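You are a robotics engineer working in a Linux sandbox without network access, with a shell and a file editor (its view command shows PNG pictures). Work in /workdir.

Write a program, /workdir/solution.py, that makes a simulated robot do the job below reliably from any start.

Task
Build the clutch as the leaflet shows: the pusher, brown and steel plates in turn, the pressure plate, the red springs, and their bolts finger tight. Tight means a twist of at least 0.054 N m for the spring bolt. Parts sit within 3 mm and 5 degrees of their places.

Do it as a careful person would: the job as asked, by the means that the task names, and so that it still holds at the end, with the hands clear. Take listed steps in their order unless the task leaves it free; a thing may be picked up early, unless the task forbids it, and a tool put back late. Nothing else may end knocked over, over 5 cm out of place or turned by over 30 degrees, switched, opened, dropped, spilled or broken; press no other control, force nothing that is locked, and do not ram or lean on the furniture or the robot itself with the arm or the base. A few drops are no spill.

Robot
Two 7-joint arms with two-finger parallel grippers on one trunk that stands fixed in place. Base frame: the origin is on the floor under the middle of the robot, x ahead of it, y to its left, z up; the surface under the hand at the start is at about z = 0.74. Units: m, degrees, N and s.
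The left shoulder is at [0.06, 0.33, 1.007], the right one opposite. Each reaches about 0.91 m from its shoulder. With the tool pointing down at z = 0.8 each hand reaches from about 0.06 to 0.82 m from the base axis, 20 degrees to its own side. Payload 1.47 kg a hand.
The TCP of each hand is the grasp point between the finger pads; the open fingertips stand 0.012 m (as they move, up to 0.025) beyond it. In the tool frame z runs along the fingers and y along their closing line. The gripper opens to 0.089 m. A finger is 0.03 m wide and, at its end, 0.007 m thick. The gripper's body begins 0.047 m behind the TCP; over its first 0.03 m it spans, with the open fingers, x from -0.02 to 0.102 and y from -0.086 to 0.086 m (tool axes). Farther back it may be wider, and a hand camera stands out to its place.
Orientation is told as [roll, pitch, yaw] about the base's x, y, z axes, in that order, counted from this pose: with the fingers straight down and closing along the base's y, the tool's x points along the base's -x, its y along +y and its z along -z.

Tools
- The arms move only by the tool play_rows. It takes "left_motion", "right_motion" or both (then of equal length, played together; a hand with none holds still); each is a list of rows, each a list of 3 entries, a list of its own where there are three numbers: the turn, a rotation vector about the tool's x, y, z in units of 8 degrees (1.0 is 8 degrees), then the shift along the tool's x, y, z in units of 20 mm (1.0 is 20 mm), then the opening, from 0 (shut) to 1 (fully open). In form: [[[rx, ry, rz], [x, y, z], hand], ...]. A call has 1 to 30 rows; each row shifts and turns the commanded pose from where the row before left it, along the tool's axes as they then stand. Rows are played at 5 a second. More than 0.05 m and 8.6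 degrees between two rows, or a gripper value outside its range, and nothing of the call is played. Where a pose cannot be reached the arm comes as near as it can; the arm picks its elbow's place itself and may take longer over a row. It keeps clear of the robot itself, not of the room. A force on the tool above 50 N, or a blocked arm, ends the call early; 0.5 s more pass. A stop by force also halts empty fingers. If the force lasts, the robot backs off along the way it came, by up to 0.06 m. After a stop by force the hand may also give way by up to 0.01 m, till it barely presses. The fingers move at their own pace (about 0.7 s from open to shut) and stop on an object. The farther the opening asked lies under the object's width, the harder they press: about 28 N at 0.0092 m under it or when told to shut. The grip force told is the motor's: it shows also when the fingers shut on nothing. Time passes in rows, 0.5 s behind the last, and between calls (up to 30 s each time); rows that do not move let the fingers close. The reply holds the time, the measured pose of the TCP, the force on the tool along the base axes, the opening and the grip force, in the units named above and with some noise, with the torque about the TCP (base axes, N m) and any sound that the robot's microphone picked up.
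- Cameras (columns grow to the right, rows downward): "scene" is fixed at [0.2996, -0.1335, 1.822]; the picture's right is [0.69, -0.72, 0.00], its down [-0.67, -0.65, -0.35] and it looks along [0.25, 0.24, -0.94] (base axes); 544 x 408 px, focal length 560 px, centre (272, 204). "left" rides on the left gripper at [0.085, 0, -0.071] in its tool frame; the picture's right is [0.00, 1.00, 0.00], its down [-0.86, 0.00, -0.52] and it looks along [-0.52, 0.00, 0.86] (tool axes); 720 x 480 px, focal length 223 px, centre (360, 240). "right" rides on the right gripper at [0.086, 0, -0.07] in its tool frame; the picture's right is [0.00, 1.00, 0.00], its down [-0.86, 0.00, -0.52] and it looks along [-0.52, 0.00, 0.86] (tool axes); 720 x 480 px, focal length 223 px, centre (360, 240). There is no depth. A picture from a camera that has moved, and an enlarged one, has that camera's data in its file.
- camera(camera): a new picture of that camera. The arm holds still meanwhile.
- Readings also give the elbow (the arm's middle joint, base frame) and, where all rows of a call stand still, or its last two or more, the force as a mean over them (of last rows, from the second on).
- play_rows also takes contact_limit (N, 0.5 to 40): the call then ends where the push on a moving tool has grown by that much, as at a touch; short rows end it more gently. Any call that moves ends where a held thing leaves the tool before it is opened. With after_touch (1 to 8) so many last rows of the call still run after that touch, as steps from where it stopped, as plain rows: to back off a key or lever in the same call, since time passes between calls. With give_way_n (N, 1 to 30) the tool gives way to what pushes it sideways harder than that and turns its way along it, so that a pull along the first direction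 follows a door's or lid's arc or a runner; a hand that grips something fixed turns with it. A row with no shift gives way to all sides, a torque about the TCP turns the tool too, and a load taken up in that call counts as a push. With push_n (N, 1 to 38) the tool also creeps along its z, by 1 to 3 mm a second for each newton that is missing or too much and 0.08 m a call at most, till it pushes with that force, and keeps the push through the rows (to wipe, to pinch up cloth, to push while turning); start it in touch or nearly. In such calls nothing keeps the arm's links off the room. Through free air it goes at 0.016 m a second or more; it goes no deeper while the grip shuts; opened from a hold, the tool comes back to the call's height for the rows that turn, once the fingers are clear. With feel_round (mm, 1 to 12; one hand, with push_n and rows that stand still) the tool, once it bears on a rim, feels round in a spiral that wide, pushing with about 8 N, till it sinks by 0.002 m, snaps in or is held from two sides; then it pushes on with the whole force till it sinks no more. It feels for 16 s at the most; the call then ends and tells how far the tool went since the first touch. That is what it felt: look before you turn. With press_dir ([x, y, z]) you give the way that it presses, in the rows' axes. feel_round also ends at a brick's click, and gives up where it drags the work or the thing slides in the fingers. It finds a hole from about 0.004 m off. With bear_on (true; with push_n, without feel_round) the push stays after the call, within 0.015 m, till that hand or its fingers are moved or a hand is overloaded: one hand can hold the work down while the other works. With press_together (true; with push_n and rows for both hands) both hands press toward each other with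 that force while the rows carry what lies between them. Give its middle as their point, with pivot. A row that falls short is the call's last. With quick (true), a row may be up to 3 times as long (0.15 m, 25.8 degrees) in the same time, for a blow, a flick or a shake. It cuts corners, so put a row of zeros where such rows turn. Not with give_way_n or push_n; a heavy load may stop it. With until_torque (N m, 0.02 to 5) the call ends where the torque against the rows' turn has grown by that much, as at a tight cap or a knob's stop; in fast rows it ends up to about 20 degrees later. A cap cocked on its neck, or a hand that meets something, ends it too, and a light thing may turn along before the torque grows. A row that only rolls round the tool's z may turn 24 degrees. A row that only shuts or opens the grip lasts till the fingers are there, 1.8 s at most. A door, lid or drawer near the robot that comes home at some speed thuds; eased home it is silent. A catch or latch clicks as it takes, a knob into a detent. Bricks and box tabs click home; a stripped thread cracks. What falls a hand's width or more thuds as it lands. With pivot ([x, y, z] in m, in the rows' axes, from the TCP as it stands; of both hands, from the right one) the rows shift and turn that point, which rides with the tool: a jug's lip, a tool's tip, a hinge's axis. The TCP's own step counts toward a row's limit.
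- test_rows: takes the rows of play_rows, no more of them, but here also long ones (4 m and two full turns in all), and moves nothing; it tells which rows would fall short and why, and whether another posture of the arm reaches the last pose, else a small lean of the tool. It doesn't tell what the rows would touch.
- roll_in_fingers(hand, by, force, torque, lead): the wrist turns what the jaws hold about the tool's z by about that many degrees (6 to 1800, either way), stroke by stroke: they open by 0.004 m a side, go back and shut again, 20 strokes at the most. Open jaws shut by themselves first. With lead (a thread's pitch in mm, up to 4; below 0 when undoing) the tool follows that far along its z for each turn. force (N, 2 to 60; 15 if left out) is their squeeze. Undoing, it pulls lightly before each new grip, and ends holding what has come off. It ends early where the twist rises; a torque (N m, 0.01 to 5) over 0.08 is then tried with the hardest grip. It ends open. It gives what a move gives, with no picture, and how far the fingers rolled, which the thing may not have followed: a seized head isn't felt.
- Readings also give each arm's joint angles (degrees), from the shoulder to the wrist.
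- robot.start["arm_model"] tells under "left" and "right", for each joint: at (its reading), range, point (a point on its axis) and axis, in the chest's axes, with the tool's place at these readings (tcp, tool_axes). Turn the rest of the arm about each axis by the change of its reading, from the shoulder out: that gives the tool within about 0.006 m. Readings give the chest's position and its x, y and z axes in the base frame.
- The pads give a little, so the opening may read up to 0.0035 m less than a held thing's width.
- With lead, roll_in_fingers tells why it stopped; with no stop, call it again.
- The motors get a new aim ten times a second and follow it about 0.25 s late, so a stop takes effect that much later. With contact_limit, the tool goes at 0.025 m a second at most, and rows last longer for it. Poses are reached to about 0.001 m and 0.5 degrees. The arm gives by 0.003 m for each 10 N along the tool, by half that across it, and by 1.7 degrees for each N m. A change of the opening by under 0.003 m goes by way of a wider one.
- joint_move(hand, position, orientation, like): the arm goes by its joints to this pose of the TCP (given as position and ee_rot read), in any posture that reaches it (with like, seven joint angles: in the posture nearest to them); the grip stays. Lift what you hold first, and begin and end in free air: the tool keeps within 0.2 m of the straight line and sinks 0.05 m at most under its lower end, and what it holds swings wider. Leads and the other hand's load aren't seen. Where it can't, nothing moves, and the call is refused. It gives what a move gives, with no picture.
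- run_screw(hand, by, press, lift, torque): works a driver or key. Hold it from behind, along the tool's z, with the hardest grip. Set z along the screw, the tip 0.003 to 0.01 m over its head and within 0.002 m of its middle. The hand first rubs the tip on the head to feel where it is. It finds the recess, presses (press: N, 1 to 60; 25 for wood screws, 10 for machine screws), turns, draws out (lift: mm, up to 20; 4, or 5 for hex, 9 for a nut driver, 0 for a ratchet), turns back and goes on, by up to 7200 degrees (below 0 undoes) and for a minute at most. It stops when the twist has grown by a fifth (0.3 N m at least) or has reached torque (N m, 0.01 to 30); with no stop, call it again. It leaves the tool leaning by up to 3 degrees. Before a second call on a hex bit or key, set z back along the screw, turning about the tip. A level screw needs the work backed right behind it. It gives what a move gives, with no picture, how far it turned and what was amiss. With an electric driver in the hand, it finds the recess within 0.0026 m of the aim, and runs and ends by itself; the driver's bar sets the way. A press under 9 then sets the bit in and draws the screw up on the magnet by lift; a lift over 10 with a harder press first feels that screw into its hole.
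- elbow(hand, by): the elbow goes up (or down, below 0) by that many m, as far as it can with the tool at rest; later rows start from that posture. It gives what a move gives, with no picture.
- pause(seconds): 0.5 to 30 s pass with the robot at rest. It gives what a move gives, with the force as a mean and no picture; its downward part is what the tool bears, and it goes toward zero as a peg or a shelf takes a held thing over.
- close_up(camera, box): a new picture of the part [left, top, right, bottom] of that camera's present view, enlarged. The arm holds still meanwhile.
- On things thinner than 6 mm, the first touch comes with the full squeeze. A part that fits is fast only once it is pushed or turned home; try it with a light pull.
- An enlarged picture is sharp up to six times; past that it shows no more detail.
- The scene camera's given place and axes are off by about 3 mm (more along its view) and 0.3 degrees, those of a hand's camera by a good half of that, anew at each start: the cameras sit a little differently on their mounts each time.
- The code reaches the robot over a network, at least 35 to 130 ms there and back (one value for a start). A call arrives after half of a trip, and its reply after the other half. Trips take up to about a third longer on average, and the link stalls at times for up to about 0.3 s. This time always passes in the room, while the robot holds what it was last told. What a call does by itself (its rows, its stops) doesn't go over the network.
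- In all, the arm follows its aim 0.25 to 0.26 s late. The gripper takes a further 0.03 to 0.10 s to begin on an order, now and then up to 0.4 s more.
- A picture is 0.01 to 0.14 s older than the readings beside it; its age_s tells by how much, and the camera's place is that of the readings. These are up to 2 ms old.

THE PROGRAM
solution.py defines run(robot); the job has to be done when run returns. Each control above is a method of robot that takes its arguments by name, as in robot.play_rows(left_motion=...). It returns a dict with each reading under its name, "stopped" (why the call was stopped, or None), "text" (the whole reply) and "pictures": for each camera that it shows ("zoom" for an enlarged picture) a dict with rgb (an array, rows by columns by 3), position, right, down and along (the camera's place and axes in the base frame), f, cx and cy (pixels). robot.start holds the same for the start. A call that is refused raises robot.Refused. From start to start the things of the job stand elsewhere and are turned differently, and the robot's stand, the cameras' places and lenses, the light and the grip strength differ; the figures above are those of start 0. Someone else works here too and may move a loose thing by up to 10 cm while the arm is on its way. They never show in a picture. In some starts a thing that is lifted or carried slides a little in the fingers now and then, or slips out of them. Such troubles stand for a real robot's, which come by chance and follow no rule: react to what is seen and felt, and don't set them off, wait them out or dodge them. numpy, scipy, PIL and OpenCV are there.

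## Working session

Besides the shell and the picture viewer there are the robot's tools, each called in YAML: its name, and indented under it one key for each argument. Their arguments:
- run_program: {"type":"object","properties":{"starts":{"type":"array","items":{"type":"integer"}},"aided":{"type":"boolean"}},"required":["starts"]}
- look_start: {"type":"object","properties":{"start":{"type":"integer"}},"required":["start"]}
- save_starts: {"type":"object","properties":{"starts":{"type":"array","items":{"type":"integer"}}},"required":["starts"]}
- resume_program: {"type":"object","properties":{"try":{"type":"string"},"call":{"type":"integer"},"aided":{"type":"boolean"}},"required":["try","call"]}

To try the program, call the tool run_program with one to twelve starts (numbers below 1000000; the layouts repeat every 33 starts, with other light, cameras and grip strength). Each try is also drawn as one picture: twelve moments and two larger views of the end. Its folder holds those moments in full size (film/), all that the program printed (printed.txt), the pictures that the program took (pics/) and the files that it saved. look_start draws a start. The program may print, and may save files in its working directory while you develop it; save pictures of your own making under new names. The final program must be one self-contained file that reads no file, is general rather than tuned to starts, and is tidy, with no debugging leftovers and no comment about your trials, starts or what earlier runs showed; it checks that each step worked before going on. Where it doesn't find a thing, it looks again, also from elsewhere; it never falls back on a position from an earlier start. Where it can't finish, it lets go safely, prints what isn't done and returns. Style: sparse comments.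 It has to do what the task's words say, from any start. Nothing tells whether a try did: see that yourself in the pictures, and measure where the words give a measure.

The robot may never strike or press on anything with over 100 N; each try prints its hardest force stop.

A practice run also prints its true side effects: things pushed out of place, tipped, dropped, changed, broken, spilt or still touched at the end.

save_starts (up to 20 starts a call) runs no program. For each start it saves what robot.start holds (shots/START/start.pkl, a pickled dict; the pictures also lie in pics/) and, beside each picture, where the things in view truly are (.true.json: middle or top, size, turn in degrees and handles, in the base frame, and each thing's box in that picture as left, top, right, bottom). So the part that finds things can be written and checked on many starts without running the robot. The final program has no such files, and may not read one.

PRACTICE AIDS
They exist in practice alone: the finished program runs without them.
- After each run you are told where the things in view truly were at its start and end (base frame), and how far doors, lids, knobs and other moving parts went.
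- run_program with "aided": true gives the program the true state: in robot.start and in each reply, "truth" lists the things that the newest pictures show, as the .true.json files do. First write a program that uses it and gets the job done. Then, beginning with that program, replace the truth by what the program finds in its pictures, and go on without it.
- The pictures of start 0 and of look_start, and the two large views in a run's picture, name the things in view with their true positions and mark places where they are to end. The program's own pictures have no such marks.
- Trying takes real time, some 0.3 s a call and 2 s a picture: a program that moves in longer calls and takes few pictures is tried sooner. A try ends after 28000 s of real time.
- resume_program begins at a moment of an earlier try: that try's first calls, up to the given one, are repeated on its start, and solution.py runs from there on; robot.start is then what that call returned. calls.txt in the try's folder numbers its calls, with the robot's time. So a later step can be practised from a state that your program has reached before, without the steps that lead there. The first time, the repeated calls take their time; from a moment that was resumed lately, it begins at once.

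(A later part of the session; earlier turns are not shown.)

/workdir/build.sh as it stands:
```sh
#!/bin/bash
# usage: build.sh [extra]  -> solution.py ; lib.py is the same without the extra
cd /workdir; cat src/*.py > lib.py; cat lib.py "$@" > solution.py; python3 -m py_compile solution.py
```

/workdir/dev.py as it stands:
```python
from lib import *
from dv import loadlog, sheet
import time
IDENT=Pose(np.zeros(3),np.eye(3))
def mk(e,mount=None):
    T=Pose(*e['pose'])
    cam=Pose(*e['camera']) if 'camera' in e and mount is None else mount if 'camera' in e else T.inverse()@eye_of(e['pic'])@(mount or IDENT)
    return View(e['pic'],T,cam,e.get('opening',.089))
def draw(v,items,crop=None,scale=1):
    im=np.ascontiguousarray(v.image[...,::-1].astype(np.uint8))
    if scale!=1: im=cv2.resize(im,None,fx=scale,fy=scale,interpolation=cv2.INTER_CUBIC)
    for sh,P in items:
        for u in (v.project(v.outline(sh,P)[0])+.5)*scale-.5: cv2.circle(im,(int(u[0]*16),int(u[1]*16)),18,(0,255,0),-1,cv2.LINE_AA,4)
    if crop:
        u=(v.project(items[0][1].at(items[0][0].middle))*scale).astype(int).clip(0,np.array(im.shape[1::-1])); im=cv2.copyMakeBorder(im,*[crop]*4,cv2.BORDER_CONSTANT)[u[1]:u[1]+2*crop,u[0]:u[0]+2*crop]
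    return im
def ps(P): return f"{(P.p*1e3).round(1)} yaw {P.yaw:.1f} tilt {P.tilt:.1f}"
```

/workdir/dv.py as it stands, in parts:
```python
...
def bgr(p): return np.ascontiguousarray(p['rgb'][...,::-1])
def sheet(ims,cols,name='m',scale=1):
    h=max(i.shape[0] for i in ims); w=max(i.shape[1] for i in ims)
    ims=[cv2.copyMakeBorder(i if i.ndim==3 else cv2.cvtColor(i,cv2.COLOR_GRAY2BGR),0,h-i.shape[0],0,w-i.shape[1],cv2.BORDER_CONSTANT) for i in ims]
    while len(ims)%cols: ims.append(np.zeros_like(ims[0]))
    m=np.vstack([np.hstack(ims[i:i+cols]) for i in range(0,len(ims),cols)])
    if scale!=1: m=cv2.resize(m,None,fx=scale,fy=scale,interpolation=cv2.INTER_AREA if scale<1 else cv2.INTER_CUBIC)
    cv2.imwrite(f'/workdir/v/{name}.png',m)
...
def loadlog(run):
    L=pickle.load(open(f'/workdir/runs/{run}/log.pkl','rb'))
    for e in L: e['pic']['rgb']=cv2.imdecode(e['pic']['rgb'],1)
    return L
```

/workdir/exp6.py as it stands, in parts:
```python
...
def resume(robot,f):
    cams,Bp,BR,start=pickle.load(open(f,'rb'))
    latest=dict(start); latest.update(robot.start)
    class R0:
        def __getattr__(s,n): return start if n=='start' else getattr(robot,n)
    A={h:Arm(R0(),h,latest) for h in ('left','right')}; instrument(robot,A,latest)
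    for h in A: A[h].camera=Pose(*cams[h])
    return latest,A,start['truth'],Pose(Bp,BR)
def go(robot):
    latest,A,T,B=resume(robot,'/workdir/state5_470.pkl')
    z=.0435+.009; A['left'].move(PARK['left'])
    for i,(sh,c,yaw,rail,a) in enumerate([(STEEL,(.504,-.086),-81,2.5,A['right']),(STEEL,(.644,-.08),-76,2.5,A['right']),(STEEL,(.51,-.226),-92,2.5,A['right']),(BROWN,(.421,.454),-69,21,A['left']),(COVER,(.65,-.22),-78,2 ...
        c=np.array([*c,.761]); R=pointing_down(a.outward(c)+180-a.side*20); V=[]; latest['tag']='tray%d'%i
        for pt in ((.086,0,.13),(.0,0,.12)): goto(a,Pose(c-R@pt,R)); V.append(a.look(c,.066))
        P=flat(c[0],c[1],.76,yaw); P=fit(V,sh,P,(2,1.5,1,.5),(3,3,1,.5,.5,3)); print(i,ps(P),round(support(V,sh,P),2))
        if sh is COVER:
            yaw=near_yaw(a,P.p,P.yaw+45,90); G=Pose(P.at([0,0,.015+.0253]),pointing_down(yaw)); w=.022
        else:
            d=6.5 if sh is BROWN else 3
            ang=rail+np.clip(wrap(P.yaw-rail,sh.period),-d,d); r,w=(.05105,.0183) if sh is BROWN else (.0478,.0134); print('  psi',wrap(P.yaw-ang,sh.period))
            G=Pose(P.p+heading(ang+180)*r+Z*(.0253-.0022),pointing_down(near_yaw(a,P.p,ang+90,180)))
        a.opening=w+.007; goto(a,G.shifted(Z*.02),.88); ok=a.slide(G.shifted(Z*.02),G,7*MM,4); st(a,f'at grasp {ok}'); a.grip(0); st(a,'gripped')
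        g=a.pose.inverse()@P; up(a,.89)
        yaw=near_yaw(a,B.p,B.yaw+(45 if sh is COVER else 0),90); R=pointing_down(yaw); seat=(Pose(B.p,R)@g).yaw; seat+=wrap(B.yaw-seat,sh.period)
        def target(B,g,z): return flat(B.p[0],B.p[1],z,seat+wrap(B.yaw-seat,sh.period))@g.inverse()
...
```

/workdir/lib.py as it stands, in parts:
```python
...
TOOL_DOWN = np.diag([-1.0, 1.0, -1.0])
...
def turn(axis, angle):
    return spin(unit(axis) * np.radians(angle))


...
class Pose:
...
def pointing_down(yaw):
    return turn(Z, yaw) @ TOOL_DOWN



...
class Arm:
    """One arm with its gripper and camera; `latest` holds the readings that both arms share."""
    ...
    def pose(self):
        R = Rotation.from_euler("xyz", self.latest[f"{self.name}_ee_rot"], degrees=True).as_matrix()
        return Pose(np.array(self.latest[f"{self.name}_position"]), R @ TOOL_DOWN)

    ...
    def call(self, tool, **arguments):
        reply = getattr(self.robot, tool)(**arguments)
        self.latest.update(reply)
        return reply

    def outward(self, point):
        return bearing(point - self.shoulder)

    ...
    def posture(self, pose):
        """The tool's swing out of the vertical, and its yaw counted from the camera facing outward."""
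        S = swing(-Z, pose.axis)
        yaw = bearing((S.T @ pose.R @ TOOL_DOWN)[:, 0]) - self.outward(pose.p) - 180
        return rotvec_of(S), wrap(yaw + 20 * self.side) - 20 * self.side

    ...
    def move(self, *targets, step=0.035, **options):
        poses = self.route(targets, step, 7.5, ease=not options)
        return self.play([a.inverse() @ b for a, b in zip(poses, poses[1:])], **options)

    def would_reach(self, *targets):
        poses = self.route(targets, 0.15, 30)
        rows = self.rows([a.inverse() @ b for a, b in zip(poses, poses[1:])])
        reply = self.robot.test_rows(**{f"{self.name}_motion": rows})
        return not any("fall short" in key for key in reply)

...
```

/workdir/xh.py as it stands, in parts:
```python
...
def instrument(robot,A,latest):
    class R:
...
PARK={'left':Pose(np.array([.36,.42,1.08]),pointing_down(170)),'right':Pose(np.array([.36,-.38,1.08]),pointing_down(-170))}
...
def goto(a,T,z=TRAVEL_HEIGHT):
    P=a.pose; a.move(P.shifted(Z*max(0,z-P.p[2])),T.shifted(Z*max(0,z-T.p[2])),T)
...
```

View /workdir/v/b.png

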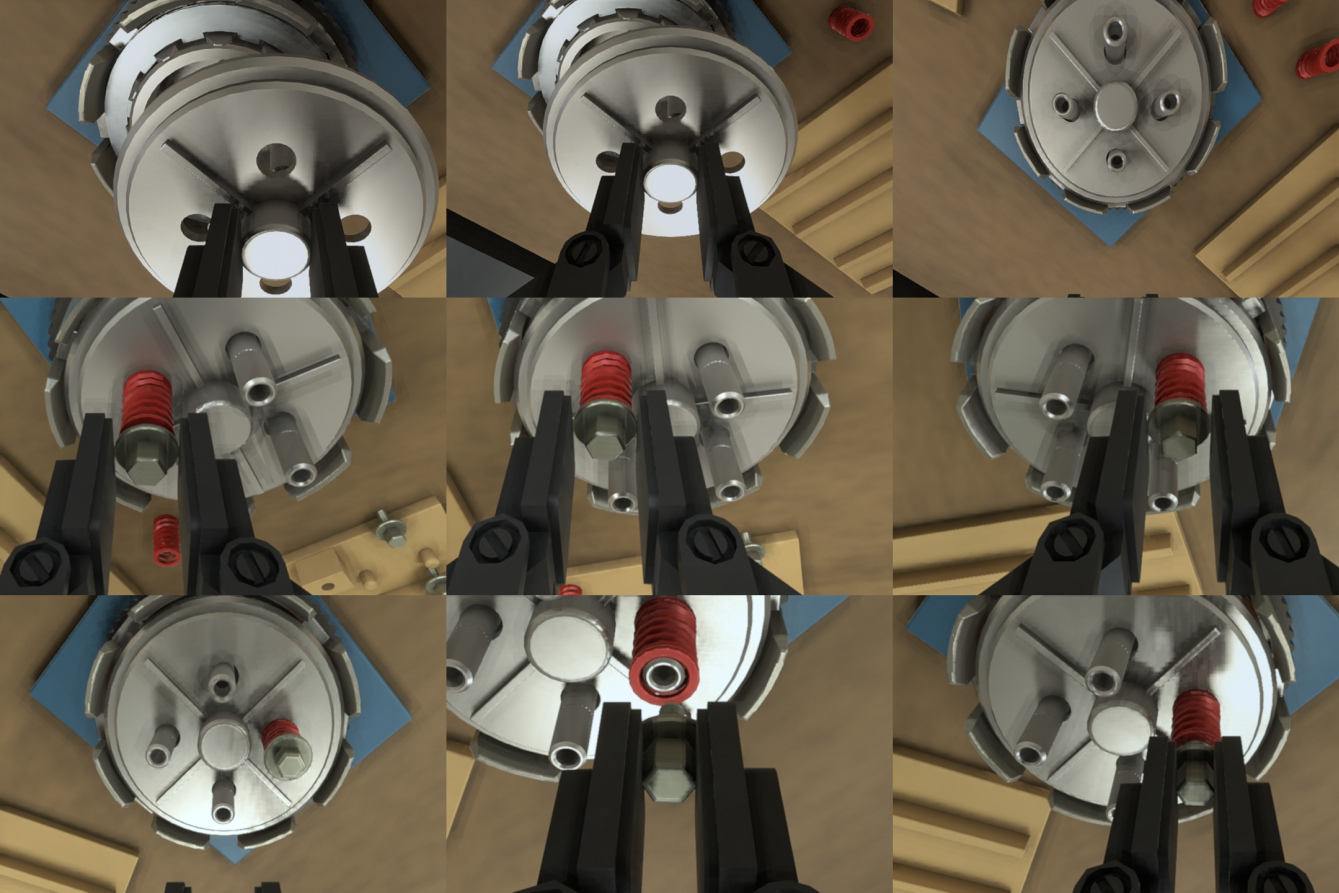

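```bash
cd /workdir && sed -n '/^23[0-9] /,/^29[0-9] /p' runs/021_start0/calls.txt | awk '{printf "%s:%s:%s ", $1,$2,substr($4,1,1)}'; echo; python3 - <<'E'
from dev import *
from dv import bgr
L=loadlog('021_start0')
for i in (8,9,10,11): print(L[i]['tag'],ps(Pose(*L[i]['pose'])))
sheet([bgr(L[i]['pic']) for i in (9,10,19,21)],2,'b',.6)
E
ls runs/021_start0/ runs/021_start0/film
```

```text
230:308.8:p 231:309.5:p 232:310.2:p 233:311.1:p 234:312.0:p 235:312.1:c 236:313.4:p 237:314.7:p 238:315.5:p 239:316.6:p 240:317.7:p 241:319.9:p 242:319.9:c 243:323.0:p 244:323.0:c 245:325.2:p 246:325.3:c 247:328.8:p 248:329.6:p 249:330.4:p 250:331.2:p 251:332.4:p 252:334.3:p 253:336.7:p 254:336.7:c 255:336.9:c 256:337.7:p 257:338.4:p 258:339.2:p 259:339.9:p 260:340.7:p 261:341.4:p 262:342.2:p 263:342.9:p 264:343.7:p 265:344.7:p 266:345.5:p 267:346.2:p 268:347.0:p 269:347.7:p 270:348.5:p 271:349.2:p 272:350.2:p 273:350.9:p 274:351.9:p 275:352.6:p 276:353.4:p 277:354.1:p 278:354.9:p 279:354.9:c 280:356.1:p 281:357.4:p 282:358.2:p 283:359.5:p 284:361.6:p 285:361.7:c 286:365.1:p 287:365.2:c 288:367.4:p 289:367.4:c 290:371.1:p 
hover1 [426.5 115.9 890. ] yaw 81.7 tilt 179.9
hover1 [426.5 115.9 890. ] yaw 81.7 tilt 179.9
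down1 [421.  124.7 845.5] yaw 76.2 tilt 178.5
check1 [440.9  35.  907.3] yaw 75.8 tilt 178.5
runs/021_start0/:
calls.txt
film
film.png
log.pkl
pics
printed.txt
solution.py

runs/021_start0/film:
00_269s.png
01_284s.png
02_315s.png
03_332s.png
04_371s.png
05_392s.png
06_436s.png
07_460s.png
08_514s.png
09_542s.png
10_673s.png
11_702s.png
```

View /workdir/v/b.png

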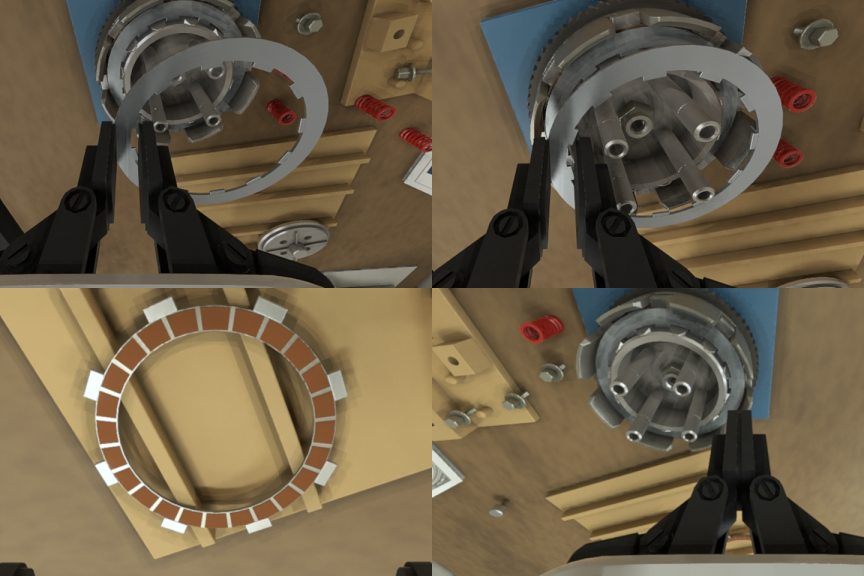

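```bash
cd /workdir && python3 - <<'E'
s=open('exp6.py').read()
s=s[:s.index('def go(robot)')]+'''
def go(robot):
    latest,A,T,B=resume(robot,'/workdir/state5_470.pkl'); a=A['right']; a.opening=0
    def show(tag): print(tag,ps(a.pose),latest['right_joint angles'],latest['right_elbow'],{k:v for k,v in latest.items() if 'short' in k or 'note' in k},latest['stopped'])
    show('start')
    for z in (.875,.86,.85,.84):
        H=Pose(np.array([.4193,.1263,z]),pointing_down(257.7)); print(a.would_reach(H)); a.move(H); show(z)
    print(latest['text'][-900:])
'''
open('exp8.py','w').write(s)
E
./build.sh xh.py exp8.py
```

```text
(no output)
```

resume_program:
  try: "021_start0"
  call: 255

```text
start 0: the program ran to its end; ended at 340 s after 8 calls; force stops 0; side effects: cl steel2 is still touched; picture: runs/022_start0/film.png
truly, at the start (base frame, m): clutch basket middle [0.465, 0.119, 0.788], turned 180.0 degrees; friction plate middle [0.421, 0.454, 0.761], turned -69.0 degrees; friction plate middle [0.472, 0.324, 0.761], turned -60.0 degrees; friction plate middle [0.552, 0.505, 0.761], turned -83.0 degrees; friction plate middle [0.603, 0.374, 0.761], turned -64.0 degrees; steel plate middle [0.504, -0.086, 0.761], turned -81.0 degrees; steel plate middle [0.51, -0.226, 0.761], turned -92.0 degrees; steel plate middle [0.644, -0.08, 0.761], turned -76.0 degrees; pressure plate middle [0.65, -0.22, 0.771], turned -78.0 degrees; clutch pusher middle [0.758, 0.352, 0.751], turned -86.0 degrees; clutch spring middle [0.582, 0.091, 0.753], turned 64.0 degrees; clutch spring middle [0.676, 0.036, 0.761], turned 126.0 degrees; clutch spring middle [0.757, -0.027, 0.753], turned 117.0 degrees; clutch spring middle [0.585, 0.038, 0.753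], turned 5.0 degrees; spring bolt middle [0.702, 0.071, 0.758], turned -115.0 degrees; spring bolt middle [0.698, 0.18, 0.76], turned -160.0 degrees
truly, at the end (base frame, m): clutch basket middle [0.465, 0.119, 0.788], turned 180.0 degrees; friction plate middle [0.422, 0.454, 0.761], turned -69.0 degrees; friction plate middle [0.465, 0.119, 0.791], turned -180.0 degrees; friction plate middle [0.465, 0.12, 0.788], turned 180.0 degrees; steel plate middle [0.465, 0.119, 0.794], turned -89.0 degrees; steel plate middle [0.51, -0.226, 0.761], turned -92.0 degrees; steel plate middle [0.472, 0.112, 0.853], turned -87.0 degrees; pressure plate middle [0.65, -0.22, 0.771], turned -78.0 degrees; clutch pusher middle [0.758, 0.352, 0.751], turned -86.0 degrees; clutch spring middle [0.582, 0.091, 0.753], turned 64.0 degrees; clutch spring middle [0.676, 0.036, 0.761], turned 126.0 degrees; clutch spring middle [0.757, -0.027, 0.753], turned 117.0 degrees; clutch spring middle [0.585, 0.038, 0.753], turned 5.0 degrees; spring bolt middle [0.702, 0.071, 0.758], turned -115.0 degrees; spring bolt middle [0.698, 0.18, 0.76], turned -160.0 degrees; spring bolt middle [0.59, 0.132, 0.752], turned -3.0 degrees
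start [425.6 115.7 889.8] yaw 81.8 tilt 179.7 [175.2, -67.8, -90.7, 92.8, -68.0, 88.2, 5.7] [0.3345, -0.3019, 1.1198] {} None
False
0.875 [426.2 115.5 889. ] yaw 81.3 tilt 179.9 [175.2, -67.8, -90.8, 92.8, -68.0, 88.0, 6.2] [0.3348, -0.3028, 1.1142] {} None
False
0.86 [425.5 116.1 885.7] yaw 80.8 tilt 179.9 [175.3, -66.4, -92.4, 93.1, -66.7, 86.4, 6.4] [0.3324, -0.3023, 1.1226] {} None
False
0.85 [426.1 117.1 881.6] yaw 80.3 tilt 179.8 [175.4, -66.7, -92.8, 93.1, -66.9, 86.0, 6.9] [0.3325, -0.2984, 1.1198] {} None
False
0.84 [425.9 117.  875.2] yaw 79.4 tilt 179.8 [175.4, -67.0, -93.4, 93.5, -67.3, 85.4, 7.9] [0.3326, -0.2981, 1.1173] {} None
t_position: [0.3603, 0.4202, 1.0801]
left_ee_rot: [0.1, -0.2, 170.0]
left_wrist_force: [-0.7, -0.9, -0.5]
left_torque: [0.04, 0.01, -0.01]
left_grip_width: 0.0889
left_grasp_force: 0.2
left_joint angles: [-31.5, -32.5, 10.8, 127.4, 5.7, 85.0, -33.0]
left_elbow: [-0.0312, 0.2612, 1.2821]
right_position: [0.4259, 0.117, 0.8752]
right_ee_rot: [0.0, 0.2, -100.6]
right_wrist_force: [0.1, 0.5, -1.2]
right_torque: [-0.01, -0.01, 0.04]
right_grip_width: 0.0128
right_grasp_force: 27.6
right_joint angles: [175.4, -67.0, -93.4, 93.5, -67.3, 85.4, 7.9]
right_elbow: [0.3326, -0.2981, 1.1173]
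right hand out of reach, approached as far as the arm can: row 1 (row 1: joint 1 at its end (1 is at the shoulder); short by 0.015 m and 1.0 degrees)
right joints allow a turn about the tool's z of: [160.0, -180.0]
chest position: [0.0, -0.0, 1.0069]
chest axes: [[1.0, 0.0, 0.0], [0.0, 1.0, 0.0], [0.0, 0.0, 1.0]]
```

```bash
cd /workdir && python3 - <<'E'
s=open('exp8.py').read()
s=s[:s.index("    show('start')")]+'''
    show('start')
    r=a.call('elbow',hand='right',by=.3); show('elbow'); print(r['t'],[k for k in r if not k.startswith(('left_','right_','chest'))], r['text'][-300:])
    for z in (.875,.85):
        H=Pose(np.array([.4193,.1263,z]),pointing_down(257.7)); print(a.would_reach(H)); a.move(H); show(z)
    for i in range(3):
        goto(a,Pose(np.array([.5,-.2,.9]),pointing_down(200))); show('tray')
        goto(a,Pose(np.array([.4193,.1263,.9]),pointing_down(270))); show('basket')
    for i in range(2):
        r=a.call('elbow',hand='right',by=.3); show('elbow'); print(r['t'])
'''
open('exp8.py','w').write(s)
E
./build.sh xh.py exp8.py
```

```text
(no output)
```

resume_program:
  try: "021_start0"
  call: 255

```text
start 0: the program ran to its end; ended at 356 s after 13 calls; force stops 0; side effects: cl steel2 is still touched; picture: runs/023_start0/film.png
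truly, at the start (base frame, m): clutch basket middle [0.465, 0.119, 0.788], turned 180.0 degrees; friction plate middle [0.421, 0.454, 0.761], turned -69.0 degrees; friction plate middle [0.472, 0.324, 0.761], turned -60.0 degrees; friction plate middle [0.552, 0.505, 0.761], turned -83.0 degrees; friction plate middle [0.603, 0.374, 0.761], turned -64.0 degrees; steel plate middle [0.504, -0.086, 0.761], turned -81.0 degrees; steel plate middle [0.51, -0.226, 0.761], turned -92.0 degrees; steel plate middle [0.644, -0.08, 0.761], turned -76.0 degrees; pressure plate middle [0.65, -0.22, 0.771], turned -78.0 degrees; clutch pusher middle [0.758, 0.352, 0.751], turned -86.0 degrees; clutch spring middle [0.582, 0.091, 0.753], turned 64.0 degrees; clutch spring middle [0.676, 0.036, 0.761], turned 126.0 degrees; clutch spring middle [0.757, -0.027, 0.753], turned 117.0 degrees; clutch spring middle [0.585, 0.038, 0.753], turned 5.0 degrees; spring bolt middle [0.702, 0.071, 0.758], turned -115.0 degrees; spring bolt middle [0.698, 0.18, 0.76], turned -160.0 degrees
truly, at the end (base frame, m): clutch basket middle [0.465, 0.119, 0.788], turned 180.0 degrees; friction plate middle [0.422, 0.454, 0.761], turned -69.0 degrees; friction plate middle [0.465, 0.119, 0.791], turned -180.0 degrees; friction plate middle [0.465, 0.12, 0.788], turned 180.0 degrees; friction plate middle [0.466, 0.119, 0.785], turned -180.0 degrees; steel plate middle [0.465, 0.119, 0.794], turned -89.0 degrees; steel plate middle [0.51, -0.226, 0.761], turned -92.0 degrees; steel plate middle [0.47, 0.118, 0.885], turned -79.0 degrees; pressure plate middle [0.65, -0.22, 0.771], turned -78.0 degrees; clutch pusher middle [0.758, 0.352, 0.751], turned -86.0 degrees; clutch spring middle [0.582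, 0.091, 0.753], turned 64.0 degrees; clutch spring middle [0.676, 0.036, 0.761], turned 126.0 degrees; clutch spring middle [0.757, -0.027, 0.753], turned 117.0 degrees; clutch spring middle [0.585, 0.038, 0.753], turned 5.0 degrees; spring bolt middle [0.702, 0.071, 0.758], turned -115.0 degrees; spring bolt middle [0.698, 0.18, 0.76], turned -160.0 degrees
start [425.6 115.7 889.8] yaw 81.8 tilt 179.7 [175.2, -67.8, -90.7, 92.8, -68.0, 88.2, 5.7] [0.3331, -0.3002, 1.1176] {} None
elbow [426.1 115.3 889.8] yaw 81.8 tilt 179.8 [175.2, -66.5, -91.8, 92.8, -66.8, 87.2, 5.3] [0.3315, -0.2987, 1.1217] {} None
337.7 ['stopped', 'text', 't', 'right hand out of reach, approached as far as the arm can', 'pictures'] 0.0133
right_grasp_force: 28.0
right_joint angles: [175.2, -66.5, -91.8, 92.8, -66.8, 87.2, 5.3]
right_elbow: [0.3315, -0.2987, 1.1217]
right hand out of reach, approached as far as the arm can: row 1
chest position: [0.0, -0.0, 1.0069]
chest axes: [[1.0, 0.0, 0.0], [0.0, 1.0, 0.0], [0.0, 0.0, 1.0]]
False
0.875 [426.  115.3 888.8] yaw 81.3 tilt 179.8 [175.2, -66.5, -91.9, 92.9, -66.8, 87.0, 5.8] [0.3315, -0.2987, 1.1217] {} None
False
0.85 [425.9 115.9 884.3] yaw 80.5 tilt 179.8 [175.2, -66.8, -92.3, 93.2, -67.0, 86.5, 6.7] [0.3348, -0.298, 1.1204] {} None
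tray [427.4 115.7 903.6] yaw 80.4 tilt 179.8 [175.4, -63.5, -92.8, 91.8, -63.7, 86.5, 5.4] [0.3265, -0.2949, 1.1341] {} None
basket [427.1 115.3 910.1] yaw 80.4 tilt 179.8 [175.5, -63.0, -92.4, 91.3, -63.2, 87.2, 5.1] [0.3245, -0.2989, 1.1376] {} None
tray [ 501.1 -200.1  899. ] yaw 20.1 tilt 179.6 [118.1, -59.1, -82.4, 120.7, -59.6, 80.1, 38.2] [0.2217, -0.5253, 1.1629] {} None
basket [423.7 115.1 909.6] yaw 87.6 tilt 179.9 [175.5, -62.6, -92.7, 91.6, -62.5, 87.0, -1.8] [0.325, -0.3004, 1.1369] {} None
tray [ 498.7 -200.8  900. ] yaw 20.0 tilt 179.9 [118.0, -58.9, -82.2, 120.9, -59.3, 80.5, 38.4] [0.2224, -0.5223, 1.1654] {} None
basket [422.7 116.5 909. ] yaw 87.6 tilt 179.8 [175.5, -64.7, -90.8, 91.8, -64.8, 88.4, -0.9] [0.3265, -0.3005, 1.1302] {} None
elbow [422.8 116.2 909.3] yaw 87.6 tilt 179.7 [175.4, -62.7, -92.5, 92.1, -62.9, 86.7, -1.5] [0.3232, -0.2976, 1.1384] {} None
354.9
elbow [422.7 116.2 909.2] yaw 87.6 tilt 179.7 [175.4, -62.7, -92.5, 92.1, -62.9, 86.7, -1.5] [0.3232, -0.2976, 1.1384] {} None
355.8
```

```bash
cd /workdir && head -c 1200 runs/023_start0/printed.txt
```

```text
start [425.6 115.7 889.8] yaw 81.8 tilt 179.7 [175.2, -67.8, -90.7, 92.8, -68.0, 88.2, 5.7] [0.3331, -0.3002, 1.1176] {} None
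elbow [426.1 115.3 889.8] yaw 81.8 tilt 179.8 [175.2, -66.5, -91.8, 92.8, -66.8, 87.2, 5.3] [0.3315, -0.2987, 1.1217] {} None
337.7 ['stopped', 'text', 't', 'right hand out of reach, approached as far as the arm can', 'pictures'] 0.0133
right_grasp_force: 28.0
right_joint angles: [175.2, -66.5, -91.8, 92.8, -66.8, 87.2, 5.3]
right_elbow: [0.3315, -0.2987, 1.1217]
right hand out of reach, approached as far as the arm can: row 1
chest position: [0.0, -0.0, 1.0069]
chest axes: [[1.0, 0.0, 0.0], [0.0, 1.0, 0.0], [0.0, 0.0, 1.0]]
False
0.875 [426.  115.3 888.8] yaw 81.3 tilt 179.8 [175.2, -66.5, -91.9, 92.9, -66.8, 87.0, 5.8] [0.3315, -0.2987, 1.1217] {} None
False
0.85 [425.9 115.9 884.3] yaw 80.5 tilt 179.8 [175.2, -66.8, -92.3, 93.2, -67.0, 86.5, 6.7] [0.3348, -0.298, 1.1204] {} None
tray [427.4 115.7 903.6] yaw 80.4 tilt 179.8 [175.4, -63.5, -92.8, 91.8, -63.7, 86.5, 5.4] [0.3265, -0.2949, 1.1341] {} None
basket [427.1 115.3 910.1] yaw 80.4 tilt 179.8 [175.5, -63.0, -92.4, 91.3, -63.2, 87.2, 5.1] [0.3245, -0.2989, 1.1376] {} None
tray [ 501.1 -200.1  899. ] y
```

```bash
cd /workdir && cat > exp9.py <<'E'
def go(robot):
    latest=dict(robot.start); A={h:Arm(robot,h,latest) for h in ('left','right')}
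    def show(a,tag,T): print(a.name[0],tag,round(latest['t']),np.round(latest[a.name+'_joint angles']).astype(int),round(latest[a.name+'_elbow'][2],2),'err',round(np.linalg.norm(a.pose.p-T.p)*1e3,1))
    def jm(a,T):
        rot=Rotation.from_matrix(T.R@TOOL_DOWN).as_euler('xyz',degrees=True)
        r=a.call('joint_move',hand=a.name,position=T.p.tolist(),orientation=rot.tolist(),like=[-a.side*a.outward(T.p),-30,0,125,0,85,a.side*a.posture(T)[1]])
    for h,a in A.items(): jm(a,PARK[h]); show(a,'reset',PARK[h])
    a=A['right']; c=np.array([.47,.12,.9])
    def F(x,y,z,yaw,lean=0): p=np.array([x,y,z]); return Pose(p,pointing_down(a.outward(p)+180+yaw)@turn(Y,lean))
    for i in range(2):
        for tag,T in (('bask',F(.47,.12,.9,40)),('tray',F(.5,-.22,.87,-30)),('bask',F(.42,.12,.87,100)),('lean',F(.45,.05,.9,0,30)),('far',F(.8,-.1,.88,0,25)),('near',F(.33,-.25,.87,-100)),('side',F(.55,-.1,.87,90,50)),('side2',F(.55,-.1,.87,-90,50)),
                      ('hand',Pose(np.array([.45,-.03,1.]),pointing_down(-90)@turn(Y,90))),('park',PARK['right'])):
            a.move(T); show(a,tag,T)
    jm(a,PARK['right']); show(a,'reset',PARK['right'])
    T=F(.47,.12,.92,40); jm(a,T); show(a,'jm',T)
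E
./build.sh xh.py exp9.py
```

```text
(no output)
```

run_program:
  starts: [0]
  aided: true

```text
start 0: the program ran to its end; ended at 117 s after 30 calls; force stops 0; side effects: none; picture: runs/024_start0/film.png
truly, at the start (base frame, m): clutch basket middle [0.465, 0.119, 0.788], turned 180.0 degrees; friction plate middle [0.421, 0.454, 0.761], turned -69.0 degrees; friction plate middle [0.472, 0.324, 0.761], turned -60.0 degrees; friction plate middle [0.552, 0.505, 0.761], turned -83.0 degrees; friction plate middle [0.603, 0.374, 0.761], turned -64.0 degrees; steel plate middle [0.504, -0.086, 0.761], turned -81.0 degrees; steel plate middle [0.51, -0.226, 0.761], turned -92.0 degrees; steel plate middle [0.644, -0.08, 0.761], turned -76.0 degrees; pressure plate middle [0.65, -0.22, 0.771], turned -78.0 degrees; clutch pusher middle [0.758, 0.352, 0.751], turned -86.0 degrees; clutch spring middle [0.582, 0.091, 0.753], turned 64.0 degrees; clutch spring middle [0.676, 0.036, 0.761], turned 126.0 degrees; clutch spring middle [0.757, -0.027, 0.753], turned 117.0 degrees; clutch spring middle [0.585, 0.038, 0.753], turned 5.0 degrees; spring bolt middle [0.702, 0.071, 0.758], turned -115.0 degrees; spring bolt middle [0.698, 0.18, 0.76], turned -160.0 degrees
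truly, at the end (base frame, m): clutch basket middle [0.465, 0.119, 0.788], turned 180.0 degrees; friction plate middle [0.421, 0.454, 0.761], turned -69.0 degrees; friction plate middle [0.472, 0.324, 0.761], turned -60.0 degrees; friction plate middle [0.552, 0.505, 0.761], turned -83.0 degrees; friction plate middle [0.603, 0.374, 0.761], turned -64.0 degrees; steel plate middle [0.504, -0.086, 0.761], turned -81.0 degrees; steel plate middle [0.51, -0.226, 0.761], turned -92.0 degrees; steel plate middle [0.644, -0.08, 0.761], turned -76.0 degrees; pressure plate middle [0.65, -0.22, 0.771], turned -78.0 degrees; clutch pusher middle [0.758, 0.352, 0.751], turned -86.0 degrees; clutch spring middle [0.582, 0.091, 0.753], turned 64.0 degrees; clutch spring middle [0.676, 0.036, 0.761], turned 126.0 degrees; clutch spring middle [0.757, -0.027, 0.753], turned 117.0 degrees; clutch spring middle [0.585, 0.038, 0.753], turned 5.0 degrees; spring bolt middle [0.702, 0.071, 0.758], turned -115.0 degrees; spring bolt middle [0.698, 0.18, 0.76], turned -160.0 degrees
l reset 3 [-16 -32  -1 128   0  84 -26] 1.28 err 0.6
r reset 6 [ -9 -34  -1 129   0  85 -19] 1.28 err 0.4
r bask 11 [ 27  33  27  86 -16  64 -30] 1.23 err 2.2
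r tray 15 [  8   4   6 129   0  47  30] 1.3 err 1.6
r bask 20 [ 23  30  34  98 -20  58 -87] 1.24 err 1.3
r lean 24 [ 25   6  19 136  -6   9   5] 1.29 err 0.8
r far 28 [14 51  5 65 -5 40  2] 1.15 err 1.0
r near 32 [ 17 -30   0 162   0  48 100] 1.28 err 1.8
r side 39 [  17   32  -12   98   54   80 -134] 1.23 err 1.1
r side2 47 [ 95  57 -68 103   2  59  99] 1.15 err 1.4
r hand 54 [ 112  -39  -94  138   78   49 -142] 1.23 err 1.7
r park 58 [ 14 -36 -16 129 -10  86  -8] 1.27 err 2.1
r bask 63 [ 44  30   4  86  -2  63 -38] 1.23 err 1.9
r tray 67 [ 30   5 -16 129   2  46  28] 1.29 err 2.0
r bask 73 [ 41  27  12  98  -7  56 -96] 1.25 err 1.6
r lean 77 [ 46   5  -2 136   1   8  -1] 1.29 err 0.6
r far 80 [ 24  51 -11  65  12  40  -6] 1.15 err 1.8
r near 84 [ 37 -32 -22 162 -15  50 112] 1.28 err 0.5
r side 92 [  36   38  -37   97   65   90 -139] 1.21 err 1.2
r side2 99 [101  88 -89 100  40  70  75] 1.02 err 1.3
r hand 106 [ 127  -14 -115  137   91   73 -145] 1.29 err 0.6
r park 111 [  98   56 -138  126   34  100  -59] 1.21 err 0.9
r reset 115 [ -9 -34   0 129   0  85 -19] 1.28 err 0.3
r jm 117 [ 46  29   1  85  -1  66 -39] 1.24 err 1.2
```

```bash
cd /workdir
ls *.py; grep -l chroma *.py; python3 - <<'E'
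from dev import *
L=loadlog('010_start14'); print([(e['tag'],e['hand']) for e in L][:8], L[0].keys())
from dv import bgr
sheet([bgr(e['pic']) for e in L[:4]],2,'b',.9)
E
```

```text
dev.py
dv.py
exp.py
exp1.py
exp2.py
exp3.py
exp4.py
exp5.py
exp6.py
exp7.py
exp8.py
exp9.py
fit0.py
lib.py
lib0.py
m1.py
m2.py
m3.py
m4.py
m5.py
m6.py
solution.py
t1.py
t10.py
t2.py
t3.py
t4.py
t5.py
t6.py
t7.py
t8.py
t9.py
truth.py
xh.py
[('survey', 'left'), ('survey', 'left'), ('survey', 'right'), ('survey', 'right'), ('basket', 'left'), ('basket', 'left'), ('basket', 'left'), ('basket', 'left')] dict_keys(['tag', 'hand', 'pic', 'pose', 'joints', 'truth'])
```

View /workdir/v/b.png

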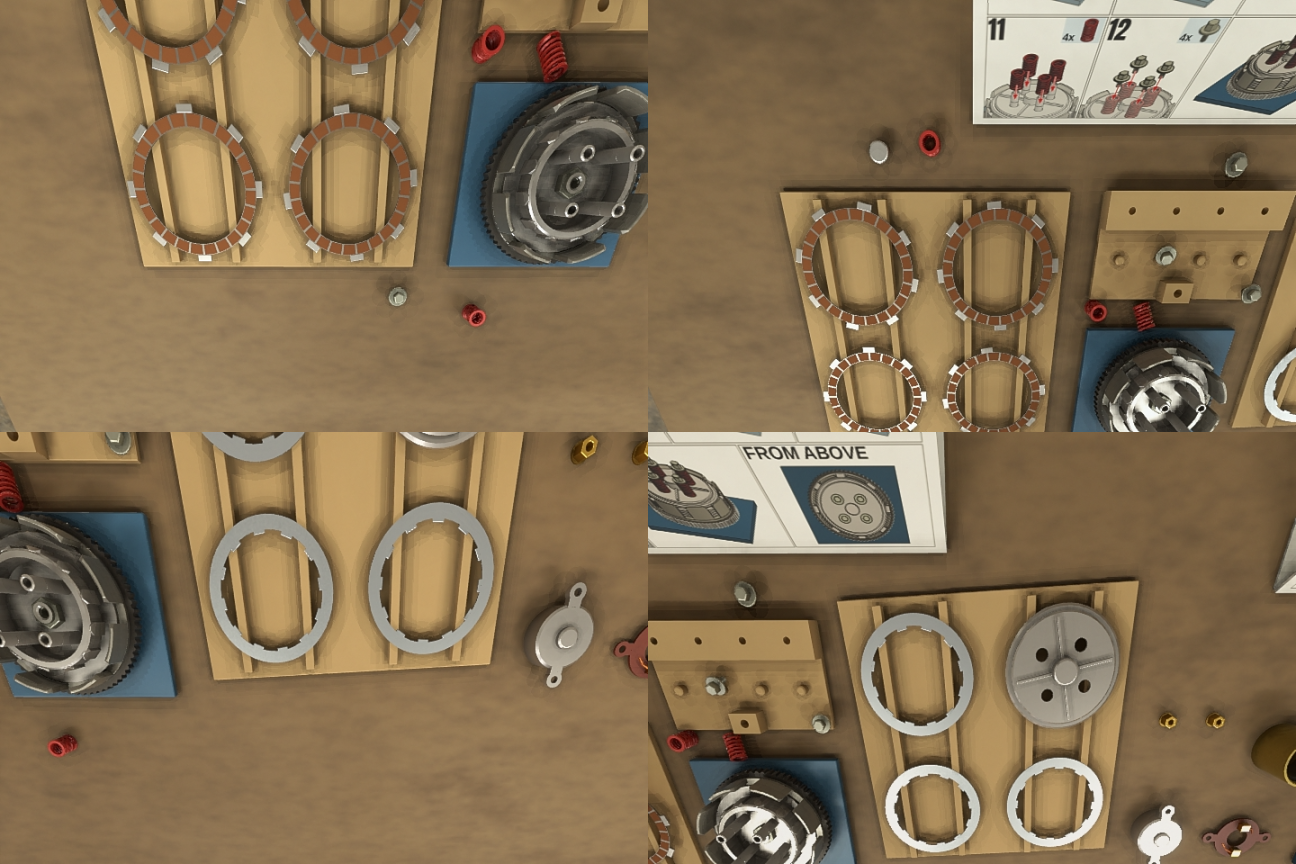

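```bash
cd /workdir && python3 - <<'E'
import cv2,glob,numpy as np
from dv import sheet
ims=[]
for s in range(33):
    f=glob.glob(f'shots/{s}/pics/*scene.png')[0]; im=cv2.imread(f); im=cv2.resize(im[10:408,30:544],None,fx=.5,fy=.5,interpolation=cv2.INTER_AREA); cv2.putText(im,str(s),(3,15),0,.5,(0,255,255),1); ims.append(im)
sheet(ims,6,'b')
E
```

```text
(no output)
```

View /workdir/v/b.png

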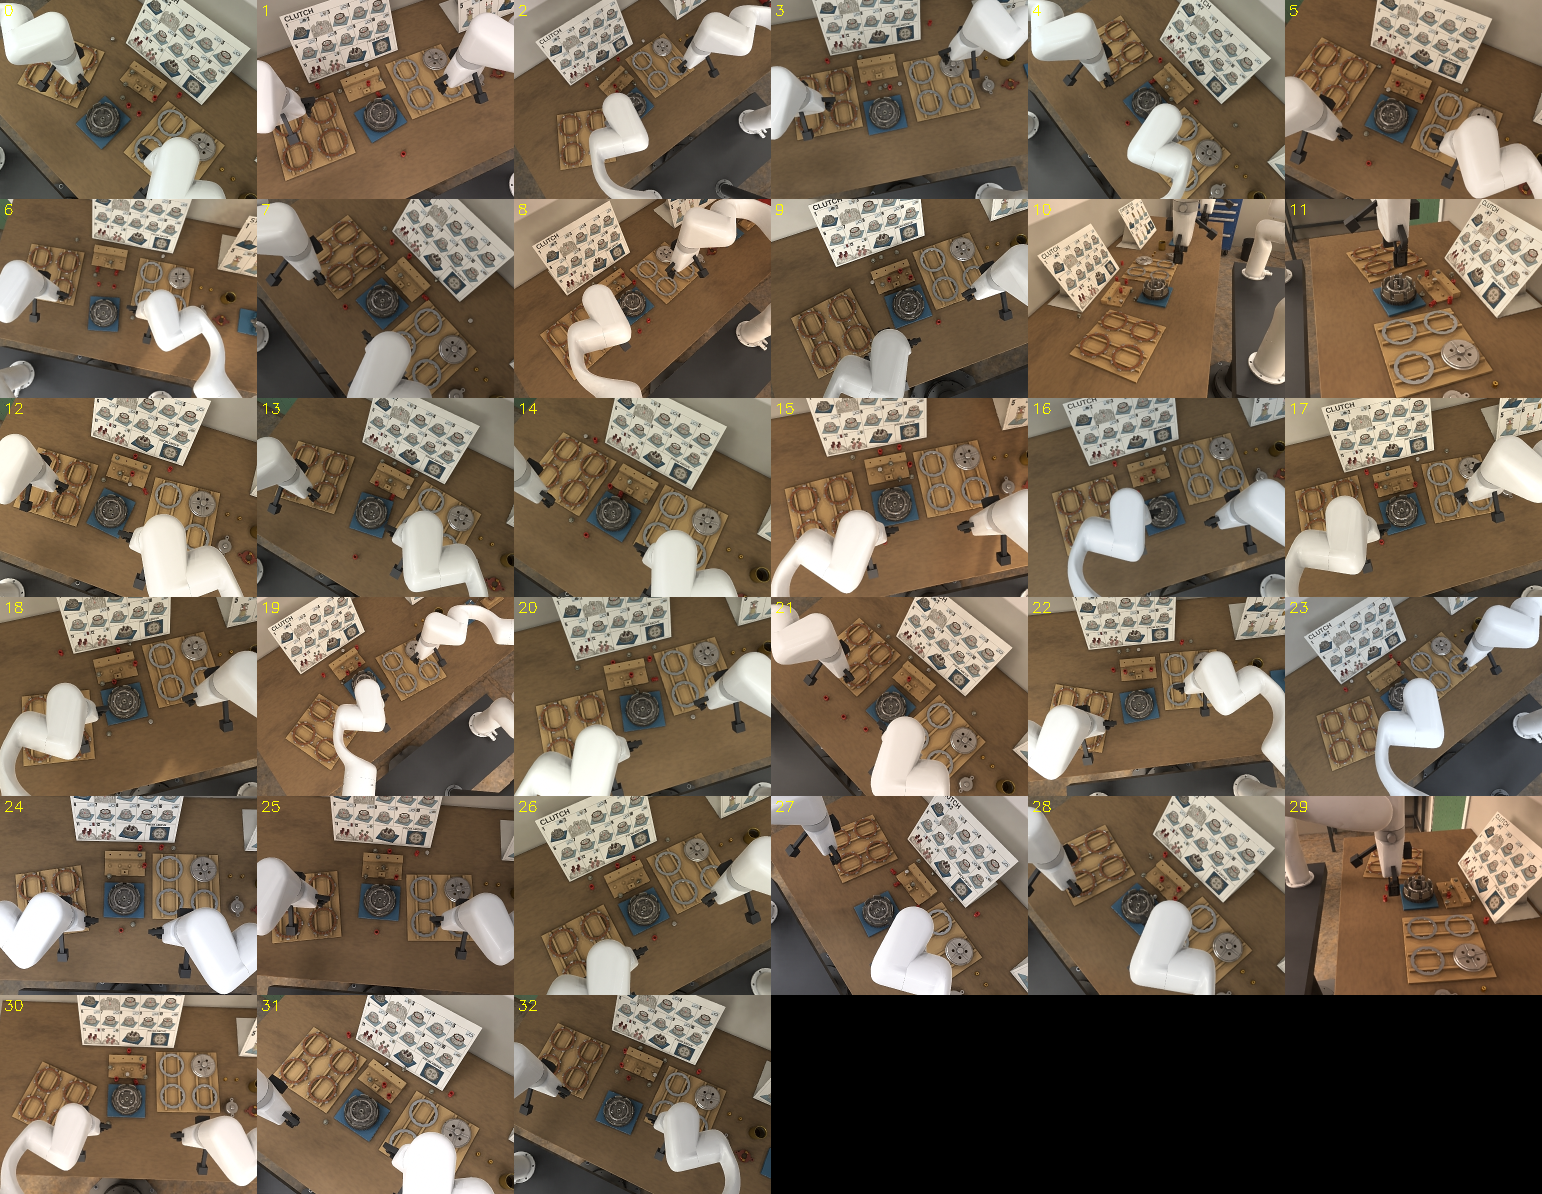

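```bash
cd /workdir && cat > exp10.py <<'E'
def jm(a,T):
    rot=Rotation.from_matrix(T.R@TOOL_DOWN).as_euler('xyz',degrees=True)
    a.call('joint_move',hand=a.name,position=T.p.tolist(),orientation=rot.tolist(),like=[-a.side*a.outward(T.p),-30,0,125,0,85,a.side*a.posture(T)[1]])
def go(robot):
    latest=dict(robot.start); A={h:Arm(robot,h,latest) for h in ('left','right')}; instrument(robot,A,latest)
    for h,a in A.items(): jm(a,PARK[h])
    latest['tag']='survey'
    for h,spots in (('left',((.45,.36),(.70,.36),(.70,.08))),('right',((.70,-.2),(.45,-.2),(.45,.08)))):
        a=A[h]; R=pointing_down(180)@turn(Y,10)
        for x,y in spots:
            a.move(Pose(np.array([x,y,1.19])-R@a.camera.p,R)); a.robot.close_up(camera=h,box=[180,0,540,240])
        a.move(PARK[h])
E
./build.sh xh.py exp10.py
```

```text
(no output)
```

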